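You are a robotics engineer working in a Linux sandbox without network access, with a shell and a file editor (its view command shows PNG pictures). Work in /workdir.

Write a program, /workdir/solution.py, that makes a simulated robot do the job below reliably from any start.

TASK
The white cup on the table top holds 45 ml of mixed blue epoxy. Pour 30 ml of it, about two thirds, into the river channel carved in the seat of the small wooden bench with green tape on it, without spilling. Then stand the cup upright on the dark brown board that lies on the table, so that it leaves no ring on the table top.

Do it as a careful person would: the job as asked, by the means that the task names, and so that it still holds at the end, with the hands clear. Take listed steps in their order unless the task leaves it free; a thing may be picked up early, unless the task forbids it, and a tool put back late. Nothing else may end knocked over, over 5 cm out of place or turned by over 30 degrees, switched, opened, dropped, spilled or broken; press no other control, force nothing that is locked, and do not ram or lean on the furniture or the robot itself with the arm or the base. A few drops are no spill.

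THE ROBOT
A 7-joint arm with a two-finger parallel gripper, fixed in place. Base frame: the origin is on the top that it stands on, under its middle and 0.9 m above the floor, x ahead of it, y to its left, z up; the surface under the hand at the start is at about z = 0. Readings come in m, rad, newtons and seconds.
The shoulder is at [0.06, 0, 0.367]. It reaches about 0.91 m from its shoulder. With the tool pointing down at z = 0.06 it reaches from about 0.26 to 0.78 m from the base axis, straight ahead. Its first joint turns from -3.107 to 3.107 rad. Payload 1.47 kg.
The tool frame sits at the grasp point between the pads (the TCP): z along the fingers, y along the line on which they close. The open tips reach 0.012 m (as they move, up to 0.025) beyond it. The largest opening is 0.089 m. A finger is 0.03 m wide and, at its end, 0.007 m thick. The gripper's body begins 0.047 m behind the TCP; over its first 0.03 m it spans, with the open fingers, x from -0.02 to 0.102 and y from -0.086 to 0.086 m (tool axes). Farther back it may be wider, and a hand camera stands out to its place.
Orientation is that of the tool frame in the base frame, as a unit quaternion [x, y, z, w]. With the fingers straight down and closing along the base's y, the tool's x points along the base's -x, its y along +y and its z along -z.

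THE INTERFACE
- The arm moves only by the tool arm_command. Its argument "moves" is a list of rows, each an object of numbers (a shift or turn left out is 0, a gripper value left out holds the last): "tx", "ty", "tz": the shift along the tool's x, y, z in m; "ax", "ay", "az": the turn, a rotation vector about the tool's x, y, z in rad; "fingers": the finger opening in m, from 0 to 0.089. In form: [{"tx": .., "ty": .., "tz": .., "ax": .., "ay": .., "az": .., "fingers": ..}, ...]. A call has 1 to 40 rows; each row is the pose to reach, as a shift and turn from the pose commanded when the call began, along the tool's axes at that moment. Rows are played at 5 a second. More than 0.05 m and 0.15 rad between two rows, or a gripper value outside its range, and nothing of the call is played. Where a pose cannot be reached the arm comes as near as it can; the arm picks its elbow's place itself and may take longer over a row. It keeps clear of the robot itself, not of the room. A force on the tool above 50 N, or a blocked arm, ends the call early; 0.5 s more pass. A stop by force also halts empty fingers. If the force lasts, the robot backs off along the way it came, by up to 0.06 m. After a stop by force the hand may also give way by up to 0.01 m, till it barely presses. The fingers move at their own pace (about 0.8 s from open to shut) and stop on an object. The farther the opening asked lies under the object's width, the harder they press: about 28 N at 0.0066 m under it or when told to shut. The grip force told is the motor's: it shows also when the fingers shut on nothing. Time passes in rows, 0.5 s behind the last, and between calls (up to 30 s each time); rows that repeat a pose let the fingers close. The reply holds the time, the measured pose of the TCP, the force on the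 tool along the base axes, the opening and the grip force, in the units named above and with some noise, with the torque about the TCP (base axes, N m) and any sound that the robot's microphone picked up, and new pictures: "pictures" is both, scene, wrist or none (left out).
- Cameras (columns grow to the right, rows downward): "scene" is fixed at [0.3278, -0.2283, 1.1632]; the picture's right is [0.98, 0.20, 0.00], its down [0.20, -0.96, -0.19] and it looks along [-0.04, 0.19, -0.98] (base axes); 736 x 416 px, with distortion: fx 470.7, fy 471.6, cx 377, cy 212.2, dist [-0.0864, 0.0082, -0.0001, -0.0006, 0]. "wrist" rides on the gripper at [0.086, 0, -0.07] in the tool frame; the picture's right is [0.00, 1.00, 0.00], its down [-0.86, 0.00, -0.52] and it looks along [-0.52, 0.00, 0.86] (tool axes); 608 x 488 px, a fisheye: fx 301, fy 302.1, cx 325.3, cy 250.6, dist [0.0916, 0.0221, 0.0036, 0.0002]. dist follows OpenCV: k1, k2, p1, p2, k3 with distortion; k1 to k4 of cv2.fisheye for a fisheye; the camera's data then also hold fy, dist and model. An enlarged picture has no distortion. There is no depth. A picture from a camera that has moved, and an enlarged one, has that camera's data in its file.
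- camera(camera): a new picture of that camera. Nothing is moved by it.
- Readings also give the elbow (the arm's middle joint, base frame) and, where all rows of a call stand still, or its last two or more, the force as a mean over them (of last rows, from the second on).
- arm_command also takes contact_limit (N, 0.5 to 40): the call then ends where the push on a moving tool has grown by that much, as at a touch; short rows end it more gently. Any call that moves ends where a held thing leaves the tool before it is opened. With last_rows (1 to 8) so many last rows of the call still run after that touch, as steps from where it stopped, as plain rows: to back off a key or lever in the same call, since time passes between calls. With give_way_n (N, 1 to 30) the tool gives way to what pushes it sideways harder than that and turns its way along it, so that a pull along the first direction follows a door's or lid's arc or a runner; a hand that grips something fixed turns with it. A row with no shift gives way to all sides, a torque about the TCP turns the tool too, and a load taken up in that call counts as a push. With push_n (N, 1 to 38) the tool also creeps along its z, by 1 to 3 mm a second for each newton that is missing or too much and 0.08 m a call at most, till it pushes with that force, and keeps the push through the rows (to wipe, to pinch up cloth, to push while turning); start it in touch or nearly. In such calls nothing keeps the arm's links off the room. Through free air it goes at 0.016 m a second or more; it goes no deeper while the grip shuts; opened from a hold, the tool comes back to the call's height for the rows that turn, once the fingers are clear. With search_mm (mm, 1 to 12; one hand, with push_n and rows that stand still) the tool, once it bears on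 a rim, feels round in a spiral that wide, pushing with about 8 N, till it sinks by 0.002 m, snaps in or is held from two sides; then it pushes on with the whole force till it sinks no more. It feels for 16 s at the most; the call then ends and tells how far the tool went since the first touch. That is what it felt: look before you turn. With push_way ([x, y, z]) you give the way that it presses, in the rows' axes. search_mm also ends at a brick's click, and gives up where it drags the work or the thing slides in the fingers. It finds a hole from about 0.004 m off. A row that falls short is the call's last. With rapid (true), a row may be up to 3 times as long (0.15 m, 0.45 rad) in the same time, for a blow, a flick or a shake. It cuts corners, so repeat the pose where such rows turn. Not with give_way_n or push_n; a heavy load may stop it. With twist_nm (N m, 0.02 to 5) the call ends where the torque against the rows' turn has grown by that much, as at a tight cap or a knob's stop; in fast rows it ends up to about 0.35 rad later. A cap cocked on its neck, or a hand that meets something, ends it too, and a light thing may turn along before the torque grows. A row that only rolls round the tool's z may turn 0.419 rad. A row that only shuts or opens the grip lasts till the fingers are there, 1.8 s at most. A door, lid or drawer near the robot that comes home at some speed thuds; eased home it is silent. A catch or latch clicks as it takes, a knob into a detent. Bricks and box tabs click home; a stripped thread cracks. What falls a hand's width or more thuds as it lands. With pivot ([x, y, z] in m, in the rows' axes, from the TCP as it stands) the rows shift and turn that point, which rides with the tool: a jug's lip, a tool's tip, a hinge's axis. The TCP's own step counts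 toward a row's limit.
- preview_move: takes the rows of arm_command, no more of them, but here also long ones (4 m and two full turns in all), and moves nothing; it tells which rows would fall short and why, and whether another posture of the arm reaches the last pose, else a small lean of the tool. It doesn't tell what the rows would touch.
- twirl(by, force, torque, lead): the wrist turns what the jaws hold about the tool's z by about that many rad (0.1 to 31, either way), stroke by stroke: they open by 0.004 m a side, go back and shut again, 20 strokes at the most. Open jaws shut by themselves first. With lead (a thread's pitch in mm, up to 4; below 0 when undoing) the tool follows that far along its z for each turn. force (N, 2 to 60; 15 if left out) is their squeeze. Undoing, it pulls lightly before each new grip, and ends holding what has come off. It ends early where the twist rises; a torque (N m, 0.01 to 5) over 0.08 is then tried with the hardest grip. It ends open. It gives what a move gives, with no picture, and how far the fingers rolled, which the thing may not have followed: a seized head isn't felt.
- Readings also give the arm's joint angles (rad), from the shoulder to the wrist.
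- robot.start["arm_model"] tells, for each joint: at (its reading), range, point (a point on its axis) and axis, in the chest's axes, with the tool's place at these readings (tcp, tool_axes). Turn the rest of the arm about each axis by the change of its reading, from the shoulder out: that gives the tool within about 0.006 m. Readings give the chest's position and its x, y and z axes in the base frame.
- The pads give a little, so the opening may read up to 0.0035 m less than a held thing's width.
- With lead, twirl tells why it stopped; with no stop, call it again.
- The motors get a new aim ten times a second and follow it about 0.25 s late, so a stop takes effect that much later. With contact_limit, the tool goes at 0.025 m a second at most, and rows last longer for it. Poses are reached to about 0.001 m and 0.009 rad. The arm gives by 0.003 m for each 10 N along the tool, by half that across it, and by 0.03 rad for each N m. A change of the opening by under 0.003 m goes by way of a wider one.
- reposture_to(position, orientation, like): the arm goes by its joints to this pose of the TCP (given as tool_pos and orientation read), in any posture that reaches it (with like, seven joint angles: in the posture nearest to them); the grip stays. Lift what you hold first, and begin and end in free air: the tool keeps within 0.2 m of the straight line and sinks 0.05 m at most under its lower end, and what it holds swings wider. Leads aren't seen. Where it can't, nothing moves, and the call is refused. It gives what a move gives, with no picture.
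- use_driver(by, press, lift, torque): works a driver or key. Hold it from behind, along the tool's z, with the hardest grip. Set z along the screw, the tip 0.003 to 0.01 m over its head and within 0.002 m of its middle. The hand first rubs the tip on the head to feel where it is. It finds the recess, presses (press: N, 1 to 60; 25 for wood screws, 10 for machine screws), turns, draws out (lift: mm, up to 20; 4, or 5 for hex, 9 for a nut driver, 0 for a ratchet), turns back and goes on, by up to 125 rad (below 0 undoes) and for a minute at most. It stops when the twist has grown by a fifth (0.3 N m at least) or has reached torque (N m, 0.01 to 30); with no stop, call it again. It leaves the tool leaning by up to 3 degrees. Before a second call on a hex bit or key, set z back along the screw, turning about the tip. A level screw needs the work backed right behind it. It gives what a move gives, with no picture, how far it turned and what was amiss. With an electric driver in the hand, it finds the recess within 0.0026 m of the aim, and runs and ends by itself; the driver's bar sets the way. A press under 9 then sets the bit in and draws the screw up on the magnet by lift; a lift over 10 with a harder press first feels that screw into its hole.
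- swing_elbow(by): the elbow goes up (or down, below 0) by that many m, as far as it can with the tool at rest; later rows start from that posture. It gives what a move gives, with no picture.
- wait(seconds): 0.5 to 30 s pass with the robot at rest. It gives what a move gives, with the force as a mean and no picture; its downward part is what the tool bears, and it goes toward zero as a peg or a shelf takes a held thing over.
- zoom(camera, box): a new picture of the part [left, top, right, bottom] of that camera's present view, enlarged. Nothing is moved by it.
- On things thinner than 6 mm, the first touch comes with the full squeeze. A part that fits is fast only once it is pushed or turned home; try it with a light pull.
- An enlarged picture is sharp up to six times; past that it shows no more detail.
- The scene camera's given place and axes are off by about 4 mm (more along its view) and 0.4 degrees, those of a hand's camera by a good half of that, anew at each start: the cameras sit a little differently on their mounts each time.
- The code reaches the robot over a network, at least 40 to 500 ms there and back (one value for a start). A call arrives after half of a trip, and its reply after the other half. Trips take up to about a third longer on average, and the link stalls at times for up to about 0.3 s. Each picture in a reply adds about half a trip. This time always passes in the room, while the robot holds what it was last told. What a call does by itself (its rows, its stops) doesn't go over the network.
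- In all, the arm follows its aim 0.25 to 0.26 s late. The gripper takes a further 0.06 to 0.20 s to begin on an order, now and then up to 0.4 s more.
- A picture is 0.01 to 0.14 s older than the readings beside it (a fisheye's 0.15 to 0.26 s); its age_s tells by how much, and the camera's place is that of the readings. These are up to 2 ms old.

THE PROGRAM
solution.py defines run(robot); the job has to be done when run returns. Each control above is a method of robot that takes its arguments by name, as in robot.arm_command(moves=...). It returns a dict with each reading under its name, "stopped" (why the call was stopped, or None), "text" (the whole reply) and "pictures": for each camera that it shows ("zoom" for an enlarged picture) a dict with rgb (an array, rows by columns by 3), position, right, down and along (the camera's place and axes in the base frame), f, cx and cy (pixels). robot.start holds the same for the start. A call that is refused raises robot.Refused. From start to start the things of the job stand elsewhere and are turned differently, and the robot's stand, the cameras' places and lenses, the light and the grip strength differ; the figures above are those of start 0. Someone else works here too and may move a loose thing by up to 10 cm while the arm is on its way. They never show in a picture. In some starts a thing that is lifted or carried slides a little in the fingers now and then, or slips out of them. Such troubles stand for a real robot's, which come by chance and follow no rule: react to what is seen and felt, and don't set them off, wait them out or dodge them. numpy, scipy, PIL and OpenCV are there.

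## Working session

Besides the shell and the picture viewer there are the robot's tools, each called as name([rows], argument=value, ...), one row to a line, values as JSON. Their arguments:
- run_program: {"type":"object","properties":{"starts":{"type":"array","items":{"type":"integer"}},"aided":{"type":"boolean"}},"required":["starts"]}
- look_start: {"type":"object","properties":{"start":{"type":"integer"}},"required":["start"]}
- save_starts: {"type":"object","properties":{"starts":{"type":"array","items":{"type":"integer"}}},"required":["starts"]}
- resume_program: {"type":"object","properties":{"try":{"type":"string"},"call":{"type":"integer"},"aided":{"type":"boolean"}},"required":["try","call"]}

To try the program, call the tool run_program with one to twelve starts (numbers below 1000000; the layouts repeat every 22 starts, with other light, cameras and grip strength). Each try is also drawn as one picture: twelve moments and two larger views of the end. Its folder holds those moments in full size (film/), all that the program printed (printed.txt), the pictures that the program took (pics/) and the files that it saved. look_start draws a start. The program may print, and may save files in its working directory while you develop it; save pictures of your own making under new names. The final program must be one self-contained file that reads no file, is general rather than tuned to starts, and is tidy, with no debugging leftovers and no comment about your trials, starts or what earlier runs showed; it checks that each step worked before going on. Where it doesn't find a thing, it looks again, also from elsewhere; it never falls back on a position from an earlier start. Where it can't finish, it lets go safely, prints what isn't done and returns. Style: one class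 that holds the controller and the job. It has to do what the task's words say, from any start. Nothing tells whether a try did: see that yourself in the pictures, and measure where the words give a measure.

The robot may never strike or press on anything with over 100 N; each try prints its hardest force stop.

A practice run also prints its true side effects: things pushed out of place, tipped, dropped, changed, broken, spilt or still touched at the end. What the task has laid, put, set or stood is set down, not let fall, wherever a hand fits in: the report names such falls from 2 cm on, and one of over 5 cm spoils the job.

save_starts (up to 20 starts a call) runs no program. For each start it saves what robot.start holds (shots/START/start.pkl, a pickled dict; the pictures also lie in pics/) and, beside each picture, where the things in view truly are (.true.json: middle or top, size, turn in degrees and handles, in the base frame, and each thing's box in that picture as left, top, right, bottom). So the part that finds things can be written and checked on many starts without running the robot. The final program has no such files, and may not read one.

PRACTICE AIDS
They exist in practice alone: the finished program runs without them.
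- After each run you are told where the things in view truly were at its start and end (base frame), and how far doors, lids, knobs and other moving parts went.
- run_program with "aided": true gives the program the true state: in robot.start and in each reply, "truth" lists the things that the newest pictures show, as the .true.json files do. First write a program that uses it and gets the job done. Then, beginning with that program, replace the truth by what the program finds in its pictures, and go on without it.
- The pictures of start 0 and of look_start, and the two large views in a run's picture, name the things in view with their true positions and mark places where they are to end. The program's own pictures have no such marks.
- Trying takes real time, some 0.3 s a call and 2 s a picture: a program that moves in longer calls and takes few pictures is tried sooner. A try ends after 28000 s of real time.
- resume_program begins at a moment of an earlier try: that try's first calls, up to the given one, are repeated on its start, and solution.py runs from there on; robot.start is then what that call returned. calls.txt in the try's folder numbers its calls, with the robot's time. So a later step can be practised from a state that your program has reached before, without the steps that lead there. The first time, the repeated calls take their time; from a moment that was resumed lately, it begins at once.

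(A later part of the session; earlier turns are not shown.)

```bash
cd /workdir; cat src/c_vision.py src/e_plan.py
```

```text
# ---------------------------------------------------------------- pictures
# A view is a camera's picture with "log" (its colours' logarithms) and "clear" (1 where the
# robot and what it holds do not block the sight).

def camera_axes(view):
    return np.array([view["right"], view["down"], view["along"]], float)


def focal(view):
    return np.array([view["f"], view.get("fy", view["f"])], float)


def project(view, points):
    """Pixels of base frame points."""
    seen = (points - view["position"]) @ camera_axes(view).T
    if view.get("model") == "fisheye":
        side = np.hypot(seen[..., 0], seen[..., 1]) + 1e-12
        angle = np.arctan2(side, seen[..., 2])
        bent = angle * np.polyval(np.r_[view["dist"][::-1], 1], angle ** 2)
        flat = seen[..., :2] * (bent / side)[..., None]
    else:
        flat = seen[..., :2] / np.maximum(seen[..., 2:], 1e-3)
        if view.get("dist") is not None:
            k1, k2, _, _, k3 = view["dist"]
            square = np.minimum((flat ** 2).sum(-1, keepdims=True), 2.0)
            flat = flat * np.polyval([k3, k2, k1, 1], square)
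    return flat * focal(view) + (view["cx"], view["cy"])


def rays(view, pixels):
    """Unit directions, in the base frame, of pixels."""
    flat = ((pixels - (view["cx"], view["cy"])) / focal(view)).reshape(-1, 1, 2)
    if view.get("model") == "fisheye":
        flat = cv2.fisheye.undistortPoints(flat, np.eye(3), np.array(view["dist"], float))
    elif view.get("dist") is not None:
        flat = cv2.undistortPoints(flat, np.eye(3), np.array(view["dist"], float))
    flat = flat.reshape(pixels.shape)
    ways = np.concatenate([flat, np.ones_like(flat[..., :1])], -1) @ camera_axes(view)
    return ways / np.linalg.norm(ways, axis=-1, keepdims=True)


def blocked(eye, ways, middles, radii):
    """Which lines of sight from the eye pass through one of the balls."""
    offsets = middles - eye
    distance = np.linalg.norm(offsets, axis=-1)
    outside = distance > radii + 0.012
    cone = np.sqrt(1 - (radii[outside] / distance[outside]) ** 2)
    return (ways @ (offsets[outside] / distance[outside, None]).T > cone).any(-1)


def make_view(picture, middles, radii):
    view = dict(picture, position=np.array(picture["position"], float))
    height, width = picture["rgb"].shape[:2]
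    pixels = np.stack(np.meshgrid(np.linspace(1.5, width - 2.5, width // 4),
                                  np.linspace(1.5, height - 2.5, height // 4)), -1)
    clear = ~blocked(view["position"], rays(view, pixels), middles, radii + 0.004)
    view["clear"] = cv2.resize(clear.astype(np.float32), (width, height))
    view["clear"][picture["rgb"].max(-1) < 3] = 0
    view["log"] = np.log(picture["rgb"].astype(np.float32) + 8)
    return view


def sample(view, image, points):
    """An image of this view, read where the points (rows by columns by 3) show; 0 outside it."""
    pixels = project(view, points).astype(np.float32)
    return cv2.remap(image, pixels[..., 0], pixels[..., 1], cv2.INTER_LINEAR)


def visible(view, points):
    return sample(view, view["clear"], points) > 0.99


def blur(image, sigma):
    return cv2.GaussianBlur(image, (0, 0), sigma)


def ramp(value, low, high):
    return np.clip((value - low) / (high - low), 0, 1)


def box_round(view, points):
    """The part of the picture that shows these points, or None where they lie outside it."""
    pixels = project(view, points).reshape(-1, 2)
    size = np.array(view["rgb"].shape[1::-1])
    low, high = np.maximum(pixels.min(0), 0), np.minimum(pixels.max(0), size - 1)
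    return [int(v) for v in (*low, *high)] if (high - low).min() > 20 else None


def colours(view):
    """Lightness, warmth (red over blue) and yellowness, against the white of the table top."""
    log = blur(view["log"], 0.7)
    light, spread = log.mean(-1), np.ptp(log, axis=-1)
    plain = (view["clear"] > 0.99) & (spread < 0.22) & (log.max(-1) < np.log(258))
    white = np.median(log[plain & (light >= np.percentile(light[plain], 90) - 0.3)], 0)
    red, green, blue = np.moveaxis(log - white.astype(np.float32), -1, 0)
    return (red + green + blue) / 3, red - blue, green - blue


# ---------------------------------------------------------------- finding things on the table

def search_table(view, height, images, shapes, judge, yaws):
    """The best place for a flat shape at this height, and its score.

    `shapes` gives masks for points in the thing's frame. `judge` scores the images' means
    under them, and gets the share of the first mask that is in sight.
    """
    step = 0.007
    plane = on_thing((0.5, 0, 0), grid((0.75, 0.95), step), height)
    seen = visible(view, plane).astype(np.float32)
    layers = [sample(view, blur(image.astype(np.float32), 1), plane) * seen for image in images]
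    best = (-np.inf, None)
    for yaw in yaws:
        masks = [mask.astype(np.float32) / mask.sum()
                 for mask in shapes(on_thing((0, 0, -yaw), grid((0.2, 0.2), step), 0)[..., :2])]

        def spread(layer, mask):
            return cv2.filter2D(layer, -1, mask, borderType=cv2.BORDER_CONSTANT)

        shares = [spread(seen, mask) for mask in masks]
        score = judge(lambda i, m: spread(layers[i], masks[m]) / np.maximum(shares[m], 0.05), shares[0])
        cell = np.unravel_index(score.argmax(), score.shape)
        best = max(best, (float(score[cell]), np.r_[plane[cell][:2], yaw]), key=lambda b: b[0])
    return best


def beyond(local, half):
    return (abs(local) - half).max(-1)


def spot_bench(view):
    """The rough place of the bench: a pale wooden seat with the darker channel in it."""
    light, warm, yellow = colours(view)
    wood = ramp(warm, 0.15, 0.26) * ramp(light, -0.95, -0.7) * ramp(yellow, 0.03, 0.1)

    def shapes(local):
        out, off = beyond(local, SEAT_HALF), channel_distance(local)
        inside = out < -0.004
        return (inside, (out > 0.004) & (out < 0.02), inside & (off < CHANNEL_HALF),
                inside & (off > CHANNEL_HALF + 0.003) & (off < CHANNEL_HALF + 0.02))

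    def judge(mean, share):
        channel = np.clip(mean(1, 3) - mean(1, 2), -0.2, 0.2)
        return (mean(0, 0) - 0.5 * mean(0, 1) + 2 * channel) * ramp(share, 0.2, 0.6)

    score, place = search_table(view, SEAT_HEIGHT, (wood, np.clip(light, -0.9, 0.3)), shapes, judge,
                                np.arange(0, 360, 5) * DEG)
    return place if score > 1.1 else None


def spot_board(view):
    """The rough place of the board: a dark brown strip on the white table."""
    light, warm, yellow = colours(view)
    brown = ramp(warm, 0.15, 0.28) * ramp(-light, 0.4, 0.6) * ramp(yellow, -0.04, 0.03)
    table = ramp(light, -0.6, -0.35) * (1 - ramp(warm, 0.15, 0.3))

    def shapes(local):
        out = beyond(local, BOARD_HALF)
        return out < -0.003, (out > 0.006) & (out < 0.025)

    def judge(mean, share):
        return (mean(0, 0) - mean(0, 1)) * ramp(mean(1, 1), 0.1, 0.4) * ramp(share, 0.2, 0.6)

    score, place = search_table(view, BOARD_HEIGHT, (brown, table), shapes, judge,
                                np.arange(0, 180, 3) * DEG)
    return place if score > 0.7 else None


def ring(radius, height, count=48):
    return radius * heading(np.arange(count) * 2 * np.pi / count) + height * UP


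def spot_cup(view, level):
    """The rough place of the cup: blue where its epoxy must show, and white wall all round."""
    light, warm, _ = colours(view)
    blue = (ramp(-warm, 0.25, 0.6) * view["clear"]).astype(np.float32)
    white = (ramp(light, -1.1, -0.7) * (1 - ramp(abs(warm), 0.15, 0.3))).astype(np.float32)
    _, _, stats, middles = cv2.connectedComponentsWithStats((blue > 0.5).astype(np.uint8))
    radius = np.interp(level, INNER_HEIGHTS, INNER_RADII)
    pool = np.vstack([ring(r * radius, level, 16) for r in (0.3, 0.6, 0.85)])
    wall = np.vstack([ring(radius + 0.008, level), ring(0.037, 0.08), ring(0.042, 0.09)])
    shifts = on_thing((0, 0, 0), grid((0.03, 0.03), 0.002), 0).reshape(-1, 1, 3)
    best = (0.45, None)
    for way in rays(view, middles)[1:][stats[1:, cv2.CC_STAT_AREA] > 25]:
        middle = view["position"] + way * (level - view["position"][2]) / min(way[2], -1e-3)
        if np.hypot(*middle[:2]) > 1.1 or middle[0] < -0.2:
            continue
        feet = middle * (1, 1, 0) + shifts
        to_eye = view["position"] - middle

        def past_rim(points):
            at_rim = points + to_eye * (CUP_HEIGHT - points[:, 2:]) / to_eye[2]
            return np.hypot(at_rim[:, 0], at_rim[:, 1]) < RIM_RADIUS

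        open_pool = pool[past_rim(pool)]
        if len(open_pool) < 12:
            continue
        on_pool = wall + to_eye * (level - wall[:, 2:]) / to_eye[2]
        open_wall = wall[np.hypot(on_pool[:, 0], on_pool[:, 1]) > radius + 0.004]
        whiteness = sample(view, white, feet + open_wall).mean(1)
        score = np.sqrt(sample(view, blue, feet + open_pool).mean(1)) * ramp(whiteness, 0.6, 1)
        best = max(best, (score.max(), feet[score.argmax(), 0, :2]), key=lambda b: b[0])
    return best[1]

    # ------------------------------------------------------------ planning

    def posture_cost(self, joints, hand, cup_place=None):
        """How tight these postures are against limits and things; infinite where they touch."""
        middles, radii = body_balls(self.arm, joints, hand)
        owner = np.r_[self.arm["owner"], np.full(len(hand), 6)]
        moving, link, far = owner > 0, (owner > 0) & (owner < 6), (owner > 3)

        def gap(distance, part):
            return (distance(middles[:, part]) - radii[part]).min(1)

        def apart(first, second):
            offsets = middles[:, first, None] - middles[:, None, second]
            return (np.linalg.norm(offsets, axis=-1) - radii[first, None] - radii[second]).min((1, 2))

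        def things(points):
            distance = np.full(points.shape[:-1], 1.0)
            if self.bench is not None:
                distance = box_distance(points, self.bench, SEAT_HALF + 0.003, SEAT_HEIGHT + 0.003)
            return distance

        def stand(points):
            return np.minimum.reduce([box_distance(points, *PLATE),
                                      post_distance(points, MAST, 0.03, 0, 0.8),
                                      post_distance(points, MAST, 0.08, 0.78, 0.95)])

        def clutter(points):
            cells = np.moveaxis((points - ROOM_CORNER) / ROOM_CELL, -1, 0)
            return ndimage.map_coordinates(self.clutter, cells, order=1, mode="nearest")

        links = np.minimum(gap(things, link), gap(lambda p: p[..., 2] - BOARD_HEIGHT, link))
        if cup_place is not None:
            links = np.minimum(links, gap(
                lambda p: post_distance(p, cup_place, RIM_RADIUS, 0, CUP_HEIGHT + BOARD_HEIGHT), link))
        fingers = gap(things, owner == 6)
        bare = (owner == 6) & (np.arange(len(owner)) < len(self.arm["owner"]) + len(HAND))
        itself = np.minimum.reduce([gap(stand, moving), apart(far, owner < 2),
                                    apart(bare, (owner > 1) & (owner < 5))])
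        limit = np.minimum(joints - self.arm["limits"][:, 0], self.arm["limits"][:, 1] - joints).min(1)
        bend = joints[:, 3] - STRAIGHT_ELBOW
        loose = gap(clutter, link | bare)
        cost = (4 * shortfall(links, 0.07) + 2 * shortfall(fingers, 0.035)
                + 2 * shortfall(itself, 0.04) + 1.5 * shortfall(limit, 0.35) + shortfall(bend, 0.6)
                + shortfall(loose, 0.03))
        free = (links > 0.012) & (fingers > 0.008) & (itself > 0) & (limit > 0.04) & (bend > 0.08)
        return np.where(free, cost, np.inf)

    def follow(self, joints, path, hand, cup_place=None):
        """Play candidate paths on the arm's model. Gives the last postures and each path's cost."""
        count, steps = path[0].shape[:2]
        joints = np.array(np.broadcast_to(joints, (count, 7)))
        worst, travel = np.zeros(count), np.zeros(count)
        for step in range(steps):
            alive = np.flatnonzero(np.isfinite(worst))
            if not len(alive):
                break
            moved = joints[alive]
            for _ in range(3):
                motion, error = step_toward(self.arm, moved, path[0][alive, step], path[1][alive, step])
                moved = moved + motion
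            stride = abs(moved - joints[alive]).max(1)
            cost = self.posture_cost(moved, hand, cup_place) + 4 * np.maximum(stride - 0.35, 0)
            worst[alive] = np.maximum(worst[alive], np.where(error < 0.002, cost, np.inf))
            travel[alive] += stride
            joints[alive] = moved
        return joints, worst + 0.05 * travel

    def grasp_options(self):
        """Ways to take the cup, best first: pitch, facing, postures above it and after the lift."""
        shoulder = self.arm["points"][0]
        foot = np.r_[self.cup, 0.0]
        bearing = np.arctan2(*(foot - shoulder)[1::-1])
        seeds = np.array([(bearing - swing / 2, 0.5, swing, 1.8, roll, flex, 0)
                          for swing in (-1, 0, 1)
                          for roll, flex in ((0, -0.3), (-1.6, 0.9), (1.6, 0.9), (-1.3, -0.8),
                                             (1.3, -0.8), (0, 1.5))])
        facing = np.repeat(bearing + np.arange(-180, 180, 15) * DEG, len(seeds))
        feet = np.tile(foot, (len(facing), 1))
        options = []
        for pitch in (45 * DEG, 37 * DEG, 28 * DEG):
            hold = hold_at(pitch)
            leave = leave_path(hold, feet, facing)
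            joints = np.tile(seeds, (len(facing) // len(seeds), 1))
            for _ in range(40):
                motion, error = step_toward(self.arm, joints, leave[0][:, 0], leave[1][:, 0], 1e-3)
                joints = wrap(joints + motion)
            good = np.flatnonzero(error < 0.001)
            above, going = self.follow(joints[good], (leave[0][good], leave[1][good]), HAND, foot)
            lift = lift_path(hold, feet[good], facing[good], np.linspace(0, CARRY_HEIGHT, 6))
            lifted, lifting = self.follow(joints[good], lift, hand_with_cup(hold))
            costs = going + 0.5 * lifting + 0.3 * (45 * DEG - pitch)
            options += [{"cost": cost, "pitch": pitch, "facing": face, "above": a, "lifted": b}
                        for cost, face, a, b in zip(costs, facing[good], above, lifted)
                        if np.isfinite(cost)]
        distinct = []
        for option in sorted(options, key=lambda option: option["cost"]):
            if all(abs(option["lifted"] - other["lifted"]).max() > 0.35
                   or option["pitch"] != other["pitch"] for other in distinct):
                distinct.append(option)
        return distinct

    def pour_options(self, joints, hold, foot, facing, coarse=False):
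        """Ways to pour from this carrying pose, best first."""
        shares = (0.2, 0.35, 0.52, 0.7) if coarse else (0.14, 0.2, 0.28, 0.36, 0.44, 0.52, 0.62, 0.72, 0.8)
        share, way, side = (a.ravel() for a in np.meshgrid(
            shares, np.arange(0, 360, 30 if coarse else 15) * DEG,
            np.arange(-90, 91, 30 if coarse else 22.5) * DEG))
        local, run = along_channel(share)
        target = on_thing(self.bench, local, SEAT_HEIGHT)
        way = way + self.bench[2] + run
        tilt = tilt_path(hold, target, way, way - side, np.linspace(0, LAST_TILT, 8))
        wrists = tilt[0] - WRIST_LENGTH * tilt[1][..., 2] - self.arm["points"][0]
        near = np.flatnonzero(np.linalg.norm(wrists, axis=-1).max(1) < WRIST_REACH)
        share, way, side, run, target = (a[near] for a in (share, way, side, run, target))
        over = target - RIM_RADIUS * heading(way) + (CARRY_HEIGHT - SEAT_HEIGHT) * UP
        hand = hand_with_cup(hold)
        carry = carry_path(hold, self.arm["points"][0], foot, facing, over, way - side)
        upright, carrying = self.follow(joints, carry, hand)
        good = np.flatnonzero(np.isfinite(carrying))
        costs = np.full(len(near), np.inf)
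        costs[good] = carrying[good] + self.follow(
            upright[good], (tilt[0][near[good]], tilt[1][near[good]]), hand)[1]
        costs += (0.5 * (side / (90 * DEG)) ** 2 + 3 * (share - 0.48) ** 2
                  + 0.25 * np.sin(way - self.bench[2] - run) ** 2)
        return [{"cost": costs[i], "share": share[i], "way": way[i], "facing": way[i] - side[i],
                 "foot": over[i], "upright": upright[i]}
                for i in np.argsort(costs)[:12] if np.isfinite(costs[i])]

    def place_options(self, joints, hold, foot, facing, coarse=False):
        """Ways to stand the cup on the board from this carrying pose, best first."""
        along, to_facing = (a.ravel() for a in np.meshgrid(
            np.linspace(-0.13, 0.13, 5 if coarse else 11), np.arange(0, 360, 15) * DEG))
        spot = on_thing(self.board, np.stack([along, 0 * along], -1), BOARD_HEIGHT)
        over = spot + (CARRY_HEIGHT - BOARD_HEIGHT) * UP
        down = join(carry_path(hold, self.arm["points"][0], foot, facing, over, to_facing),
                    lift_path(hold, spot, to_facing, np.linspace(CARRY_HEIGHT, BOARD_HEIGHT - 0.004, 7)))
        standing, costs = self.follow(joints, down, hand_with_cup(hold))
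        good = np.flatnonzero(np.isfinite(costs))
        costs[good] += 0.5 * self.follow(
            standing[good], leave_path(hold, spot[good], to_facing[good]), HAND)[1]
        costs += 30 * along ** 2
        return [{"cost": costs[i], "along": along[i], "facing": to_facing[i], "foot": over[i]}
                for i in np.argsort(costs)[:12] if np.isfinite(costs[i])]

    def plan_grasps(self):
        """Grasps from which the pour and the setting down can follow, best first."""
        plans = []
        for rank, grasp in enumerate(self.grasp_options()[:24]):
            best = min((plan["total"] for plan in plans), default=np.inf)
            if rank >= 3 and best < grasp["cost"] + 2.5 or rank >= 8 and plans:
                break
            hold = hold_at(grasp["pitch"])
            pours = self.pour_options(grasp["lifted"], hold, np.r_[self.cup, CARRY_HEIGHT],
                                      grasp["facing"], coarse=True)
            for pour in pours[:2]:
                places = self.place_options(pour["upright"], hold, pour["foot"], pour["facing"], coarse=True)
                if places:
                    plans.append({**grasp, "total": grasp["cost"] + pour["cost"] + places[0]["cost"],
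                                  "pour": pour, "place": places[0]})
                    break
        return sorted(plans, key=lambda plan: plan["total"])
```

```bash
cd /workdir; cat dev/base.py dev/t6.py dev/t7.py dev/tile.py dev/tp.py; cat dev/exp_pour1.py
```

```text
import numpy as np, cv2, pickle, time
from scipy.spatial.transform import Rotation as Rot, Slerp

class B:
    def __init__(s, robot):
        s.r=robot; s.last=robot.start
        s.p=np.array(robot.start['tool_pos']); s.R=Rot.from_quat(robot.start['orientation']).as_matrix()
        s.n=0
    def sync(s):
        s.p=np.array(s.last['tool_pos']); s.R=Rot.from_quat(s.last['orientation']).as_matrix()
    def go(s,p,R,step=0.04,ang=0.12,fingers=None,hold=1,**kw):
        p=np.array(p,float)
        while True:
            d=s.R.T@(p-s.p); w=Rot.from_matrix(s.R.T@R).as_rotvec()
            n=max(1,int(np.ceil(max(np.linalg.norm(d)/step,np.linalg.norm(w)/ang))))
            m=min(n,38)
            rows=[]
            for i in list(range(1,m+1))+[m]*(hold if m==n else 0):
                a=d*i/n;b=w*i/n
                row=dict(tx=a[0],ty=a[1],tz=a[2],ax=b[0],ay=b[1],az=b[2])
                if fingers is not None: row['fingers']=fingers
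                rows.append({k:float(v) for k,v in row.items()})
            s.last=s.r.arm_command(moves=rows,**kw)
            s.p=s.p+s.R@d*m/n; s.R=s.R@Rot.from_rotvec(w*m/n).as_matrix()
            if s.last['stopped']:
                print('stopped',s.last['stopped']); s.sync(); return s.last
            if m==n: return s.last
    def save(s,name,r):
        pickle.dump(r,open(name+'.pkl','wb'))
def Rtool(az,pitch):
    z=np.array([np.cos(az)*np.cos(pitch),np.sin(az)*np.cos(pitch),-np.sin(pitch)])
    y=np.array([np.sin(az),-np.cos(az),0.])
    return np.column_stack([np.cross(y,z),y,z])
import pickle,sys,json,time
src=open('src/a_head.py').read()+open('src/b_geom.py').read()+'\nclass J:\n    pass\n'+open('src/e_plan.py').read()
exec(src)
np.set_printoptions(precision=2,suppress=True,linewidth=200)
for s in [int(a) for a in sys.argv[1:]] or range(22):
    d=pickle.load(open(f'shots/{s}/start.pkl','rb'))
    T={x['name']:x for f in ('scene','wrist') for x in json.load(open(f'shots/{s}/pics/000_{f}.true.json'))['things']}
    j=J(); j.arm=read_arm(d); j.cup=np.array(T['mixing cup']['centre'][:2])
    j.bench=np.r_[T['model bench']['centre'][:2],T['model bench']['yaw']*DEG]
    j.board=np.r_[T['walnut offcut']['centre'][:2],(T['walnut offcut']['yaw']+90)*DEG]
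    j.clutter=np.ones(ROOM_SHAPE)
    t=time.time(); P=j.plan_grasps(); t=time.time()-t
    if not P: print(s,'NONE',len(j.grasp_options())); continue
    p=P[0]; b=np.arctan2(j.cup[1],j.cup[0]-.06)
    print(s,f"{t:.1f}s n={len(P)} tot {p['total']:.2f} | grasp {p['cost']:.2f} pitch {p['pitch']/DEG:.0f} rel {wrap(p['facing']-b)/DEG:.0f}",p['lifted'],f"| pour {p['pour']['cost']:.2f} sh {p['pour']['share']} side {(p['pour']['way']-p['pour']['facing'])/DEG:.0f} | place {p['place']['cost']:.2f} {p['place']['along']:.2f}",flush=True)
import pickle,sys,json,time
src=open('src/a_head.py').read()+open('src/b_geom.py').read()+open('src/c_vision.py').read()
src=src.replace("return place if score > 1.1 else None","return score,place").replace("return place if score > 0.7 else None","return score,place").replace("best = (0.45, None)","best=(0,None)").replace("    return best[1]","    return best")
exec(src)
np.set_printoptions(precision=2,suppress=True,linewidth=200)
for s in [int(a) for a in sys.argv[1:]] or range(40):
    d=pickle.load(open(f'shots/{s}/start.pkl','rb'))
    T={x['name']:x for f in ('scene','wrist') for x in json.load(open(f'shots/{s%22}/pics/000_{f}.true.json'))['things']}
    arm=read_arm(d); m,r=body_balls(arm,np.array([d['joint angles']]),HAND)
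    cup=np.array(T['mixing cup']['centre'][:2])
    bench=np.r_[T['model bench']['centre'][:2],T['model bench']['yaw']*DEG]
    board=np.r_[T['walnut offcut']['centre'][:2],(T['walnut offcut']['yaw']+90)*DEG]
    o=f'{s:2d}'; t=time.time()
    for c in ('scene','wrist'):
        v=make_view(d['pictures'][c],m[0],r)
        a,p=spot_bench(v); o+=f" | B {a:.2f} {np.hypot(*(p-bench)[:2])*1000:4.0f} {wrap(p[2]-bench[2])/DEG:4.0f}"
        a,p=spot_board(v); o+=f" W {a:.2f} {np.hypot(*(p-board)[:2])*1000:4.0f} {wrap(2*(p[2]-board[2]))/2/DEG:3.0f}"
        a,p=spot_cup(v,.02); o+=f" C {a:.2f} {np.hypot(*(p-cup))*1000 if p is not None else -1:4.0f}"
    print(o,f'{time.time()-t:.1f}s',flush=True)
import sys,cv2,numpy as np
def tile(ims,cols,scale=1.0):
    h=max(i.shape[0] for i in ims); w=max(i.shape[1] for i in ims)
    ims=[cv2.copyMakeBorder(i,0,h-i.shape[0],0,w-i.shape[1],0) for i in ims]
    while len(ims)%cols: ims.append(np.zeros_like(ims[0]))
    o=np.vstack([np.hstack(ims[i:i+cols]) for i in range(0,len(ims),cols)])
    return cv2.resize(o,None,fx=scale,fy=scale,interpolation=cv2.INTER_AREA) if scale!=1 else o
if __name__=='__main__':
    out,cols,scale=sys.argv[1],int(sys.argv[2]),float(sys.argv[3])
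    cv2.imwrite(out,tile([cv2.imread(f) for f in sys.argv[4:]],cols,scale))
import sys,pickle,cv2; sys.path.insert(0,'dev')
from tile import tile
out,cols,scale,d=sys.argv[1],int(sys.argv[2]),float(sys.argv[3]),sys.argv[4]
ims=[]
for n in sys.argv[5:]:
    n,_,c=n.partition(':'); r=pickle.load(open(f'{d}/{n}.pkl','rb'))['pictures']
    ims.append(r[c or list(r)[-1]]['rgb'][:,:,::-1].copy())
cv2.imwrite(out,tile(ims,cols,scale))
import numpy as np, cv2, pickle, time
from scipy.spatial.transform import Rotation as Rot, Slerp

class B:
    def __init__(s, robot):
        s.r=robot; s.last=robot.start
        s.p=np.array(robot.start['tool_pos']); s.R=Rot.from_quat(robot.start['orientation']).as_matrix()
        s.n=0
    def sync(s):
        s.p=np.array(s.last['tool_pos']); s.R=Rot.from_quat(s.last['orientation']).as_matrix()
    def go(s,p,R,step=0.04,ang=0.12,fingers=None,hold=1,**kw):
        p=np.array(p,float)
        while True:
            d=s.R.T@(p-s.p); w=Rot.from_matrix(s.R.T@R).as_rotvec()
            n=max(1,int(np.ceil(max(np.linalg.norm(d)/step,np.linalg.norm(w)/ang))))
            m=min(n,38)
            rows=[]
            for i in list(range(1,m+1))+[m]*(hold if m==n else 0):
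                a=d*i/n;b=w*i/n
                row=dict(tx=a[0],ty=a[1],tz=a[2],ax=b[0],ay=b[1],az=b[2])
                if fingers is not None: row['fingers']=fingers
                rows.append({k:float(v) for k,v in row.items()})
            s.last=s.r.arm_command(moves=rows,**kw)
            s.p=s.p+s.R@d*m/n; s.R=s.R@Rot.from_rotvec(w*m/n).as_matrix()
            if s.last['stopped']:
                print('stopped',s.last['stopped']); s.sync(); return s.last
            if m==n: return s.last
    def save(s,name,r):
        pickle.dump(r,open(name+'.pkl','wb'))
def Rtool(az,pitch):
    z=np.array([np.cos(az)*np.cos(pitch),np.sin(az)*np.cos(pitch),-np.sin(pitch)])
    y=np.array([np.sin(az),-np.cos(az),0.])
    return np.column_stack([np.cross(y,z),y,z])
import numpy as np
from scipy.spatial.transform import Rotation as Rot
def skew(a): return np.array([[0,-a[2],a[1]],[a[2],0,-a[0]],[-a[1],a[0],0.]])
class Arm:
    def __init__(s,start):
        m=start['arm_model']; C=np.array(start['chest axes']).T; c=np.array(start['chest position'])
        s.at=np.array(m['at']); s.lim=np.array(m['range'])
        s.pt=np.array(m['point'])+c; s.ax=np.array(m['axis']); s.ax/=np.linalg.norm(s.ax,axis=1)[:,None]
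        s.tcp=np.array(m['tcp'])+c; s.R=Rot.from_matrix(np.array(m['tool_axes']).T).as_matrix()
        Rs,ts,p,R,_=s.fk(np.zeros((1,7)),True)
        s.pt=np.array([Rs[i][0]@s.pt[i]+ts[i][0] for i in range(7)]); s.ax=np.array([Rs[i][0]@s.ax[i] for i in range(7)])
        s.tcp=p[0]; s.R=R[0]; s.at=np.zeros(7)
    def fk(s,q,full=False):
        n=len(q); R=np.tile(np.eye(3),(n,1,1)); t=np.zeros((n,3)); Rs=[];ts=[];A=[];P=[]
        for i in range(7):
            A.append(R@s.ax[i]); P.append(R@s.pt[i]+t)
            K=skew(s.ax[i]); a=(q[:,i]-s.at[i])[:,None,None]
            R=R@(np.eye(3)+np.sin(a)*K+(1-np.cos(a))*(K@K)); t=P[-1]-R@s.pt[i]
            Rs.append(R); ts.append(t)
        p=R@s.tcp+t; A=np.stack(A,1); P=np.stack(P,1)
        J=np.concatenate([np.cross(A,p[:,None]-P),A],2).transpose(0,2,1)
        return Rs,ts,p,R@s.R,J
    def step(s,q,p,R,lam=1e-4,W=None):
        _,_,pp,RR,J=s.fk(q)
        e=np.concatenate([p-pp,Rot.from_matrix(R@RR.transpose(0,2,1)).as_rotvec()],1)
        Jt=J.transpose(0,2,1)
        if W is not None: Jt=Jt*W[None,:,None]
        return q+(Jt@np.linalg.solve(J@Jt+lam*np.eye(6),e[...,None]))[...,0],e
import numpy as np, cv2
class View:
    def __init__(s,pic):
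        s.rgb=np.asarray(pic['rgb']); s.pos=np.array(pic['position'],float)
        s.R=np.array([pic['right'],pic['down'],pic['along']],float)
        s.f=np.array([pic['f'],pic.get('fy',pic['f'])]); s.c=np.array([pic['cx'],pic['cy']])
        s.dist=np.array(pic.get('dist',[]),float); s.model=pic.get('model') if len(s.dist) else None
    def project(s,P):
        P=np.asarray(P,float); c=(P-s.pos)@s.R.T
        if s.model=='fisheye':
            r=np.hypot(c[...,0],c[...,1])+1e-12; t=np.arctan2(r,c[...,2]); k=s.dist; t2=t*t
            xy=c[...,:2]*(t*(1+t2*(k[0]+t2*(k[1]+t2*(k[2]+t2*k[3]))))/r)[...,None]
        else:
            xy=c[...,:2]/np.maximum(c[...,2:],1e-6)
            if s.model:
                k1,k2,p1,p2,k3=s.dist; x,y=xy[...,0],xy[...,1]; r2=x*x+y*y; g=1+r2*(k1+r2*(k2+r2*k3))
                xy=np.stack([x*g+2*p1*x*y+p2*(r2+2*x*x),y*g+p1*(r2+2*y*y)+2*p2*x*y],-1)
        return xy*s.f+s.c
    def ray(s,uv):
        uv=np.asarray(uv,float); K=np.array([[s.f[0],0,s.c[0]],[0,s.f[1],s.c[1]],[0,0,1]]); u=uv.reshape(-1,1,2)
        if s.model=='fisheye': xy=cv2.fisheye.undistortPoints(u,K,s.dist)
        elif s.model: xy=cv2.undistortPoints(u,K,s.dist)
        else: xy=(u-s.c)/s.f
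        xy=xy.reshape(uv.shape); d=np.concatenate([xy,np.ones_like(xy[...,:1])],-1)@s.R
        return d/np.linalg.norm(d,axis=-1,keepdims=True)
    def hit(s,uv,z):
        d=s.ray(uv); return s.pos+d*((z-s.pos[2])/d[...,2:])
    def sample(s,P,img=None):
        uv=s.project(P).astype(np.float32)
        return cv2.remap(s.rgb if img is None else img,uv[...,0],uv[...,1],cv2.INTER_LINEAR)
    def box(s,P,m=5):
        uv=s.project(P).reshape(-1,2); h,w=s.rgb.shape[:2]
        lo=np.maximum(uv.min(0)-m,0); hi=np.minimum(uv.max(0)+m,[w-1,h-1])
        return [int(lo[0]),int(lo[1]),int(hi[0]),int(hi[1])]
def circ(c,r,z,n=72):
    a=np.linspace(0,2*np.pi,n,endpoint=False); return np.stack([c[0]+r*np.cos(a),c[1]+r*np.sin(a),z+0*a],-1)
def run(robot):
    b=B(robot)
    T={t['name']:t for t in robot.start['truth']}
    c=np.array(T['mixing cup']['centre']); c[2]=0
    az=np.arctan2(c[1],c[0]-0.06); u=np.array([np.cos(az),np.sin(az),0])
    a=Arm(robot.start)
    def ik(p,R,q):
        q=np.array([q],float)
        for i in range(200):
            q2,e=a.step(q,p[None],R[None],1e-3); q=q+np.clip(q2-q,-.1,.1)
        return q[0]
    R=Rtool(az,np.radians(40)); p=c+[0,0,0.35]
    q=ik(p,R,[az,0,0,1.6,0,1.2,0]); print(q)
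    r=robot.reposture_to(position=p.tolist(),orientation=Rot.from_matrix(R).as_quat().tolist(),like=q.tolist()); b.last=r; b.sync()
    def look(name,p,R,**kw):
        r=b.go(p,R,pictures='wrist',**kw); print(name,r['time_s'],r['joint angles'],r['finger_gap'],r['grip_force'],r.get('mean force'),r['tool_pos']); b.save(name,r)
        return r
    g=c+[0,0,0.066]-0.008*R[:,2]
    look('pre',g-0.07*R[:,2],R,hold=3)
    look('at',g,R,hold=3,step=0.01)
    r=robot.wait(seconds=10); print(r['mean force'])
    r=look('grip',g,R,fingers=0.06,hold=8); print(r['text']); print([t for t in r['truth'] if 'cup' in t['name']])
    r=look('lift',g+[0,0,.25],R,hold=3); print([t for t in r['truth'] if 'cup' in t['name']])
    r=robot.wait(seconds=10); print(r['mean force'])
    bc=np.array(T['model bench']['centre']); y=np.radians(T['model bench']['yaw'])
    tgt=np.array([bc[0],bc[1],0.2])+Rot.from_rotvec([0,0,y]).apply([-0.002,0.007,0])
    az2=np.arctan2(tgt[1],tgt[0]-.06); R2=Rtool(az2,np.radians(40)); u2=np.array([np.cos(az2),np.sin(az2),0])
    lip=R.T@(c+[0,0,.094]+.0435*u-g)
    def pose(t,h):
        Rt=Rot.from_rotvec(np.radians(t)*np.array([-u2[1],u2[0],0])).as_matrix()@R2
        return tgt+[0,0,h]-Rt@lip,Rt
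    look('over',*pose(0,.13))
    look('t30',*pose(30,.09))
    look('t50',*pose(50,.04),hold=5)
    for t in (56,60,62,64,66,68,70,72):
        r=look(f't{t}',*pose(t,.03),hold=5)
        r=robot.wait(seconds=5); print(r['mean force'])
        r=robot.camera(camera='wrist'); b.save(f't{t}w',r)
    print([t for t in r['truth'] if 'cup' in t['name']])
    r=robot.camera(camera='scene'); v=View(r['pictures']['scene'])
    z=robot.zoom(camera='scene',box=v.box(circ(tgt,.17,.2))); b.save('sz',z)
    look('b50',*pose(50,.04),hold=10)
    look('b30',*pose(30,.09))
    look('b0',*pose(0,.13),hold=10)
    r=robot.wait(seconds=10); print(r['mean force'])
    z=robot.zoom(camera='wrist',box=[200,230,450,460]); b.save('endz',z)
    p,R=pose(0,.13)
    look('away',p+[0,-.25,0],R)
    z=robot.zoom(camera='scene',box=v.box(circ(tgt,.17,.2))); b.save('sz2',z)
```

```bash
cd /workdir; ls runs/006_start5 runs/006_start5/pics | head -120; cat runs/006_start5/printed.txt | cut -c1-330 | head -70
```

```text
runs/006_start5:
at.pkl
away.pkl
b0.pkl
b30.pkl
b50.pkl
calls.txt
endz.pkl
film
film.png
grip.pkl
lift.pkl
over.pkl
pics
pre.pkl
printed.txt
solution.py
sz.pkl
sz2.pkl
t30.pkl
t50.pkl
t56.pkl
t56w.pkl
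t60.pkl
t60w.pkl
t62.pkl
t62w.pkl
t64.pkl
t64w.pkl
t66.pkl
t66w.pkl
t68.pkl
t68w.pkl
t70.pkl
t70w.pkl
t72.pkl
t72w.pkl

runs/006_start5/pics:
000_scene.json
000_scene.png
000_wrist.json
000_wrist.png
002_wrist.json
002_wrist.png
004_wrist.json
004_wrist.png
007_wrist.json
007_wrist.png
008_wrist.json
008_wrist.png
012_wrist.json
012_wrist.png
013_wrist.json
013_wrist.png
015_wrist.json
015_wrist.png
016_wrist.json
016_wrist.png
019_wrist.json
019_wrist.png
020_wrist.json
020_wrist.png
023_wrist.json
023_wrist.png
024_wrist.json
024_wrist.png
027_wrist.json
027_wrist.png
028_wrist.json
028_wrist.png
031_wrist.json
031_wrist.png
032_wrist.json
032_wrist.png
035_wrist.json
035_wrist.png
036_wrist.json
036_wrist.png
039_wrist.json
039_wrist.png
040_wrist.json
040_wrist.png
043_wrist.json
043_wrist.png
044_wrist.json
044_wrist.png
047_wrist.json
047_wrist.png
048_scene.json
048_scene.png
049_zoom.json
049_zoom.png
050_wrist.json
050_wrist.png
051_wrist.json
051_wrist.png
053_wrist.json
053_wrist.png
056_zoom.json
056_zoom.png
057_wrist.json
057_wrist.png
058_zoom.json
058_zoom.png
[-5.47355092e-01  1.62471647e-01 -6.22116759e-04  2.22706964e+00
 -1.02922102e-03 -1.20642312e-01  1.22434350e-03]
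pre 6.7 [-0.543, 0.719, -0.005, 2.36, -0.007, -0.81, 0.007] 0.0891 0.0 [-0.05, -0.19, -0.12] [0.5461, -0.2959, 0.1157]
at 9.9 [-0.545, 0.923, -0.007, 2.096, -0.009, -0.75, 0.009] 0.0891 0.1 [-0.47, -0.02, -0.27] [0.5913, -0.3239, 0.0713]
[-0.09, -0.01, -0.04]
grip 23.9 [-0.538, 0.915, -0.01, 2.1, 0.003, -0.754, 0.009] 0.0652 12.3 [-1.23, 0.75, 4.95] [0.5918, -0.3247, 0.0758]
time_s: 23.9
tool_pos: [0.5918, -0.3247, 0.0758]
orientation: [0.87, -0.246, 0.41, 0.116]
ft_force: [-1.6, -0.3, 6.8]
mean force: [-1.23, 0.75, 4.95]
torque: [-0.08, 0.01, -0.01]
finger_gap: 0.0652
grip_force: 12.3
joint angles: [-0.538, 0.915, -0.01, 2.1, 0.003, -0.754, 0.009]
elbow: [0.2886, -0.1367, 0.5061]
joints allow a turn about the tool's z of: [5.061, -5.061]
chest position: [0.0001, -0.0, 0.3669]
chest axes: [[1.0, 0.0, 0.0001], [0.0, 1.0, -0.0001], [-0.0001, 0.0001, 1.0]]
heard: crack
[{'name': 'mixing cup', 'centre': [0.599, -0.33, 0.047], 'size': [0.088, 0.086, 0.095], 'yaw': -164.0, 'tilt': 0, 'foot_top_z': [0.0, 0.095]}]
lift 26.9 [-0.522, 0.206, -0.026, 2.271, -0.002, -0.209, 0.009] 0.0642 10.8 [-0.07, 0.37, -0.38] [0.591, -0.3233, 0.3207]
[{'name': 'mixing cup', 'centre': [0.598, -0.328, 0.292], 'size': [0.088, 0.086, 0.095], 'yaw': -164.0, 'tilt': 0, 'foot_top_z': [0.245, 0.34]}]
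[0.02, 0.0, -0.48]
over 41.2 [0.023, 0.155, 0.187, 2.389, 0.202, -0.279, -0.188] 0.0642 10.2 None [0.6423, 0.0957, 0.308]
t30 43.4 [0.546, 0.211, -0.4, 2.019, 0.14, 0.581, -0.093] 0.0642 10.1 None [0.6367, 0.0946, 0.2948]
t50 46.0 [0.466, 0.476, -0.368, 1.62, 0.185, 1.079, -0.113] 0.0642 10.8 [-0.46, 0.22, 0.31] [0.6412, 0.0957, 0.2644]
t56 48.2 [0.428, 0.579, -0.354, 1.454, 0.197, 1.248, -0.115] 0.0642 10.4 [-0.05, 0.03, -0.02] [0.6437, 0.0959, 0.2593]
[-0.21, -0.05, -0.37]
t60 56.8 [0.401, 0.653, -0.346, 1.321, 0.201, 1.375, -0.112] 0.0642 10.5 [-0.16, 0.16, -0.75] [0.6462, 0.0964, 0.2619]
[0.12, -0.15, -0.69]
t62 65.3 [0.382, 0.696, -0.339, 1.241, 0.206, 1.45, -0.112] 0.0642 10.2 [-0.01, 0.0, -0.68] [0.6467, 0.0968, 0.263]
[-0.04, -0.01, -0.59]
t64 73.9 [0.37, 0.737, -0.335, 1.166, 0.206, 1.515, -0.106] 0.0642 9.7 [0.11, 0.05, -0.58] [0.648, 0.097, 0.2651]
[0.09, 0.05, -0.54]
t66 82.4 [0.346, 0.794, -0.326, 1.061, 0.211, 1.599, -0.103] 0.0642 10.6 [-0.1, 0.03, -0.73] [0.6497, 0.0974, 0.2668]
[-0.11, 0.1, -0.62]
t68 91.0 [0.33, 0.845, -0.319, 0.969, 0.211, 1.67, -0.096] 0.0642 10.5 [-0.26, 0.17, -0.44] [0.6508, 0.0976, 0.268]
[0.01, -0.05, -0.38]
t70 99.5 [0.298, 0.925, -0.307, 0.822, 0.218, 1.772, -0.089] 0.0642 9.9 [0.05, -0.18, -0.28] [0.6522, 0.098, 0.2691]
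[-0.02, 0.01, -0.48]
t72 108.1 [0.265, 1.023, -0.297, 0.641, 0.22, 1.883, -0.075] 0.0642 10.2 [-0.26, 0.07, -0.36] [0.6536, 0.0982, 0.2709]
[0.06, -0.01, -0.33]
[{'name': 'mixing cup', 'centre': [0.629, 0.094, 0.255], 'size': [0.088, 0.086, 0.095], 'yaw': -95.0, 'tilt': 74, 'foot_top_z': [0.183, 0.327]}]
b50 119.2 [0.456, 0.478, -0.358, 1.614, 0.18, 1.082, -0.11] 0.0642 10.4 [0.04, 0.09, -0.35] [0.6413, 0.0957, 0.2642]
b30 121.1 [0.525, 0.208, -0.375, 2.016, 0.134, 0.586, -0.087] 0.0642 10.7 None [0.6369, 0.0954, 0.2957]
b0 125.1 [-0.056, 0.155, 0.288, 2.391, 0.291, -0.283, -0.272] 0.0642 10.6 [-0.09, 0.02, -0.21] [0.6411, 0.0958, 0.3082]
[-0.03, 0.01, -0.33]
away 139.2 [-1.566, 0.583, 1.21, 2.258, -0.6, -0.051, -0.173] 0.0642 10.2 None [0.6401, -0.1557, 0.308]
```

View /workdir/start0/pics/000_scene.png

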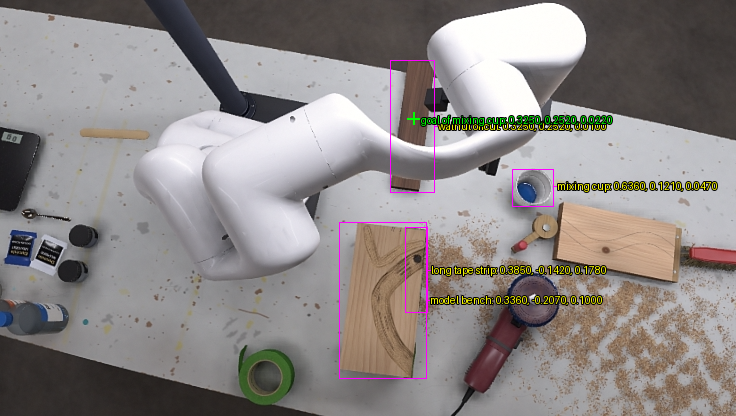

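View /workdir/start0/pics/000_wrist.png

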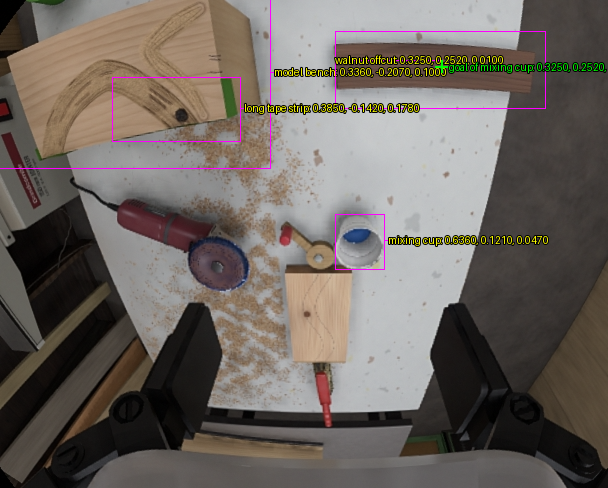

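```bash
cd /workdir; python3 dev/tp.py out/a.png 3 1.0 runs/006_start5 pre lift over t50 t72w b0
```

```text
(no output)
```

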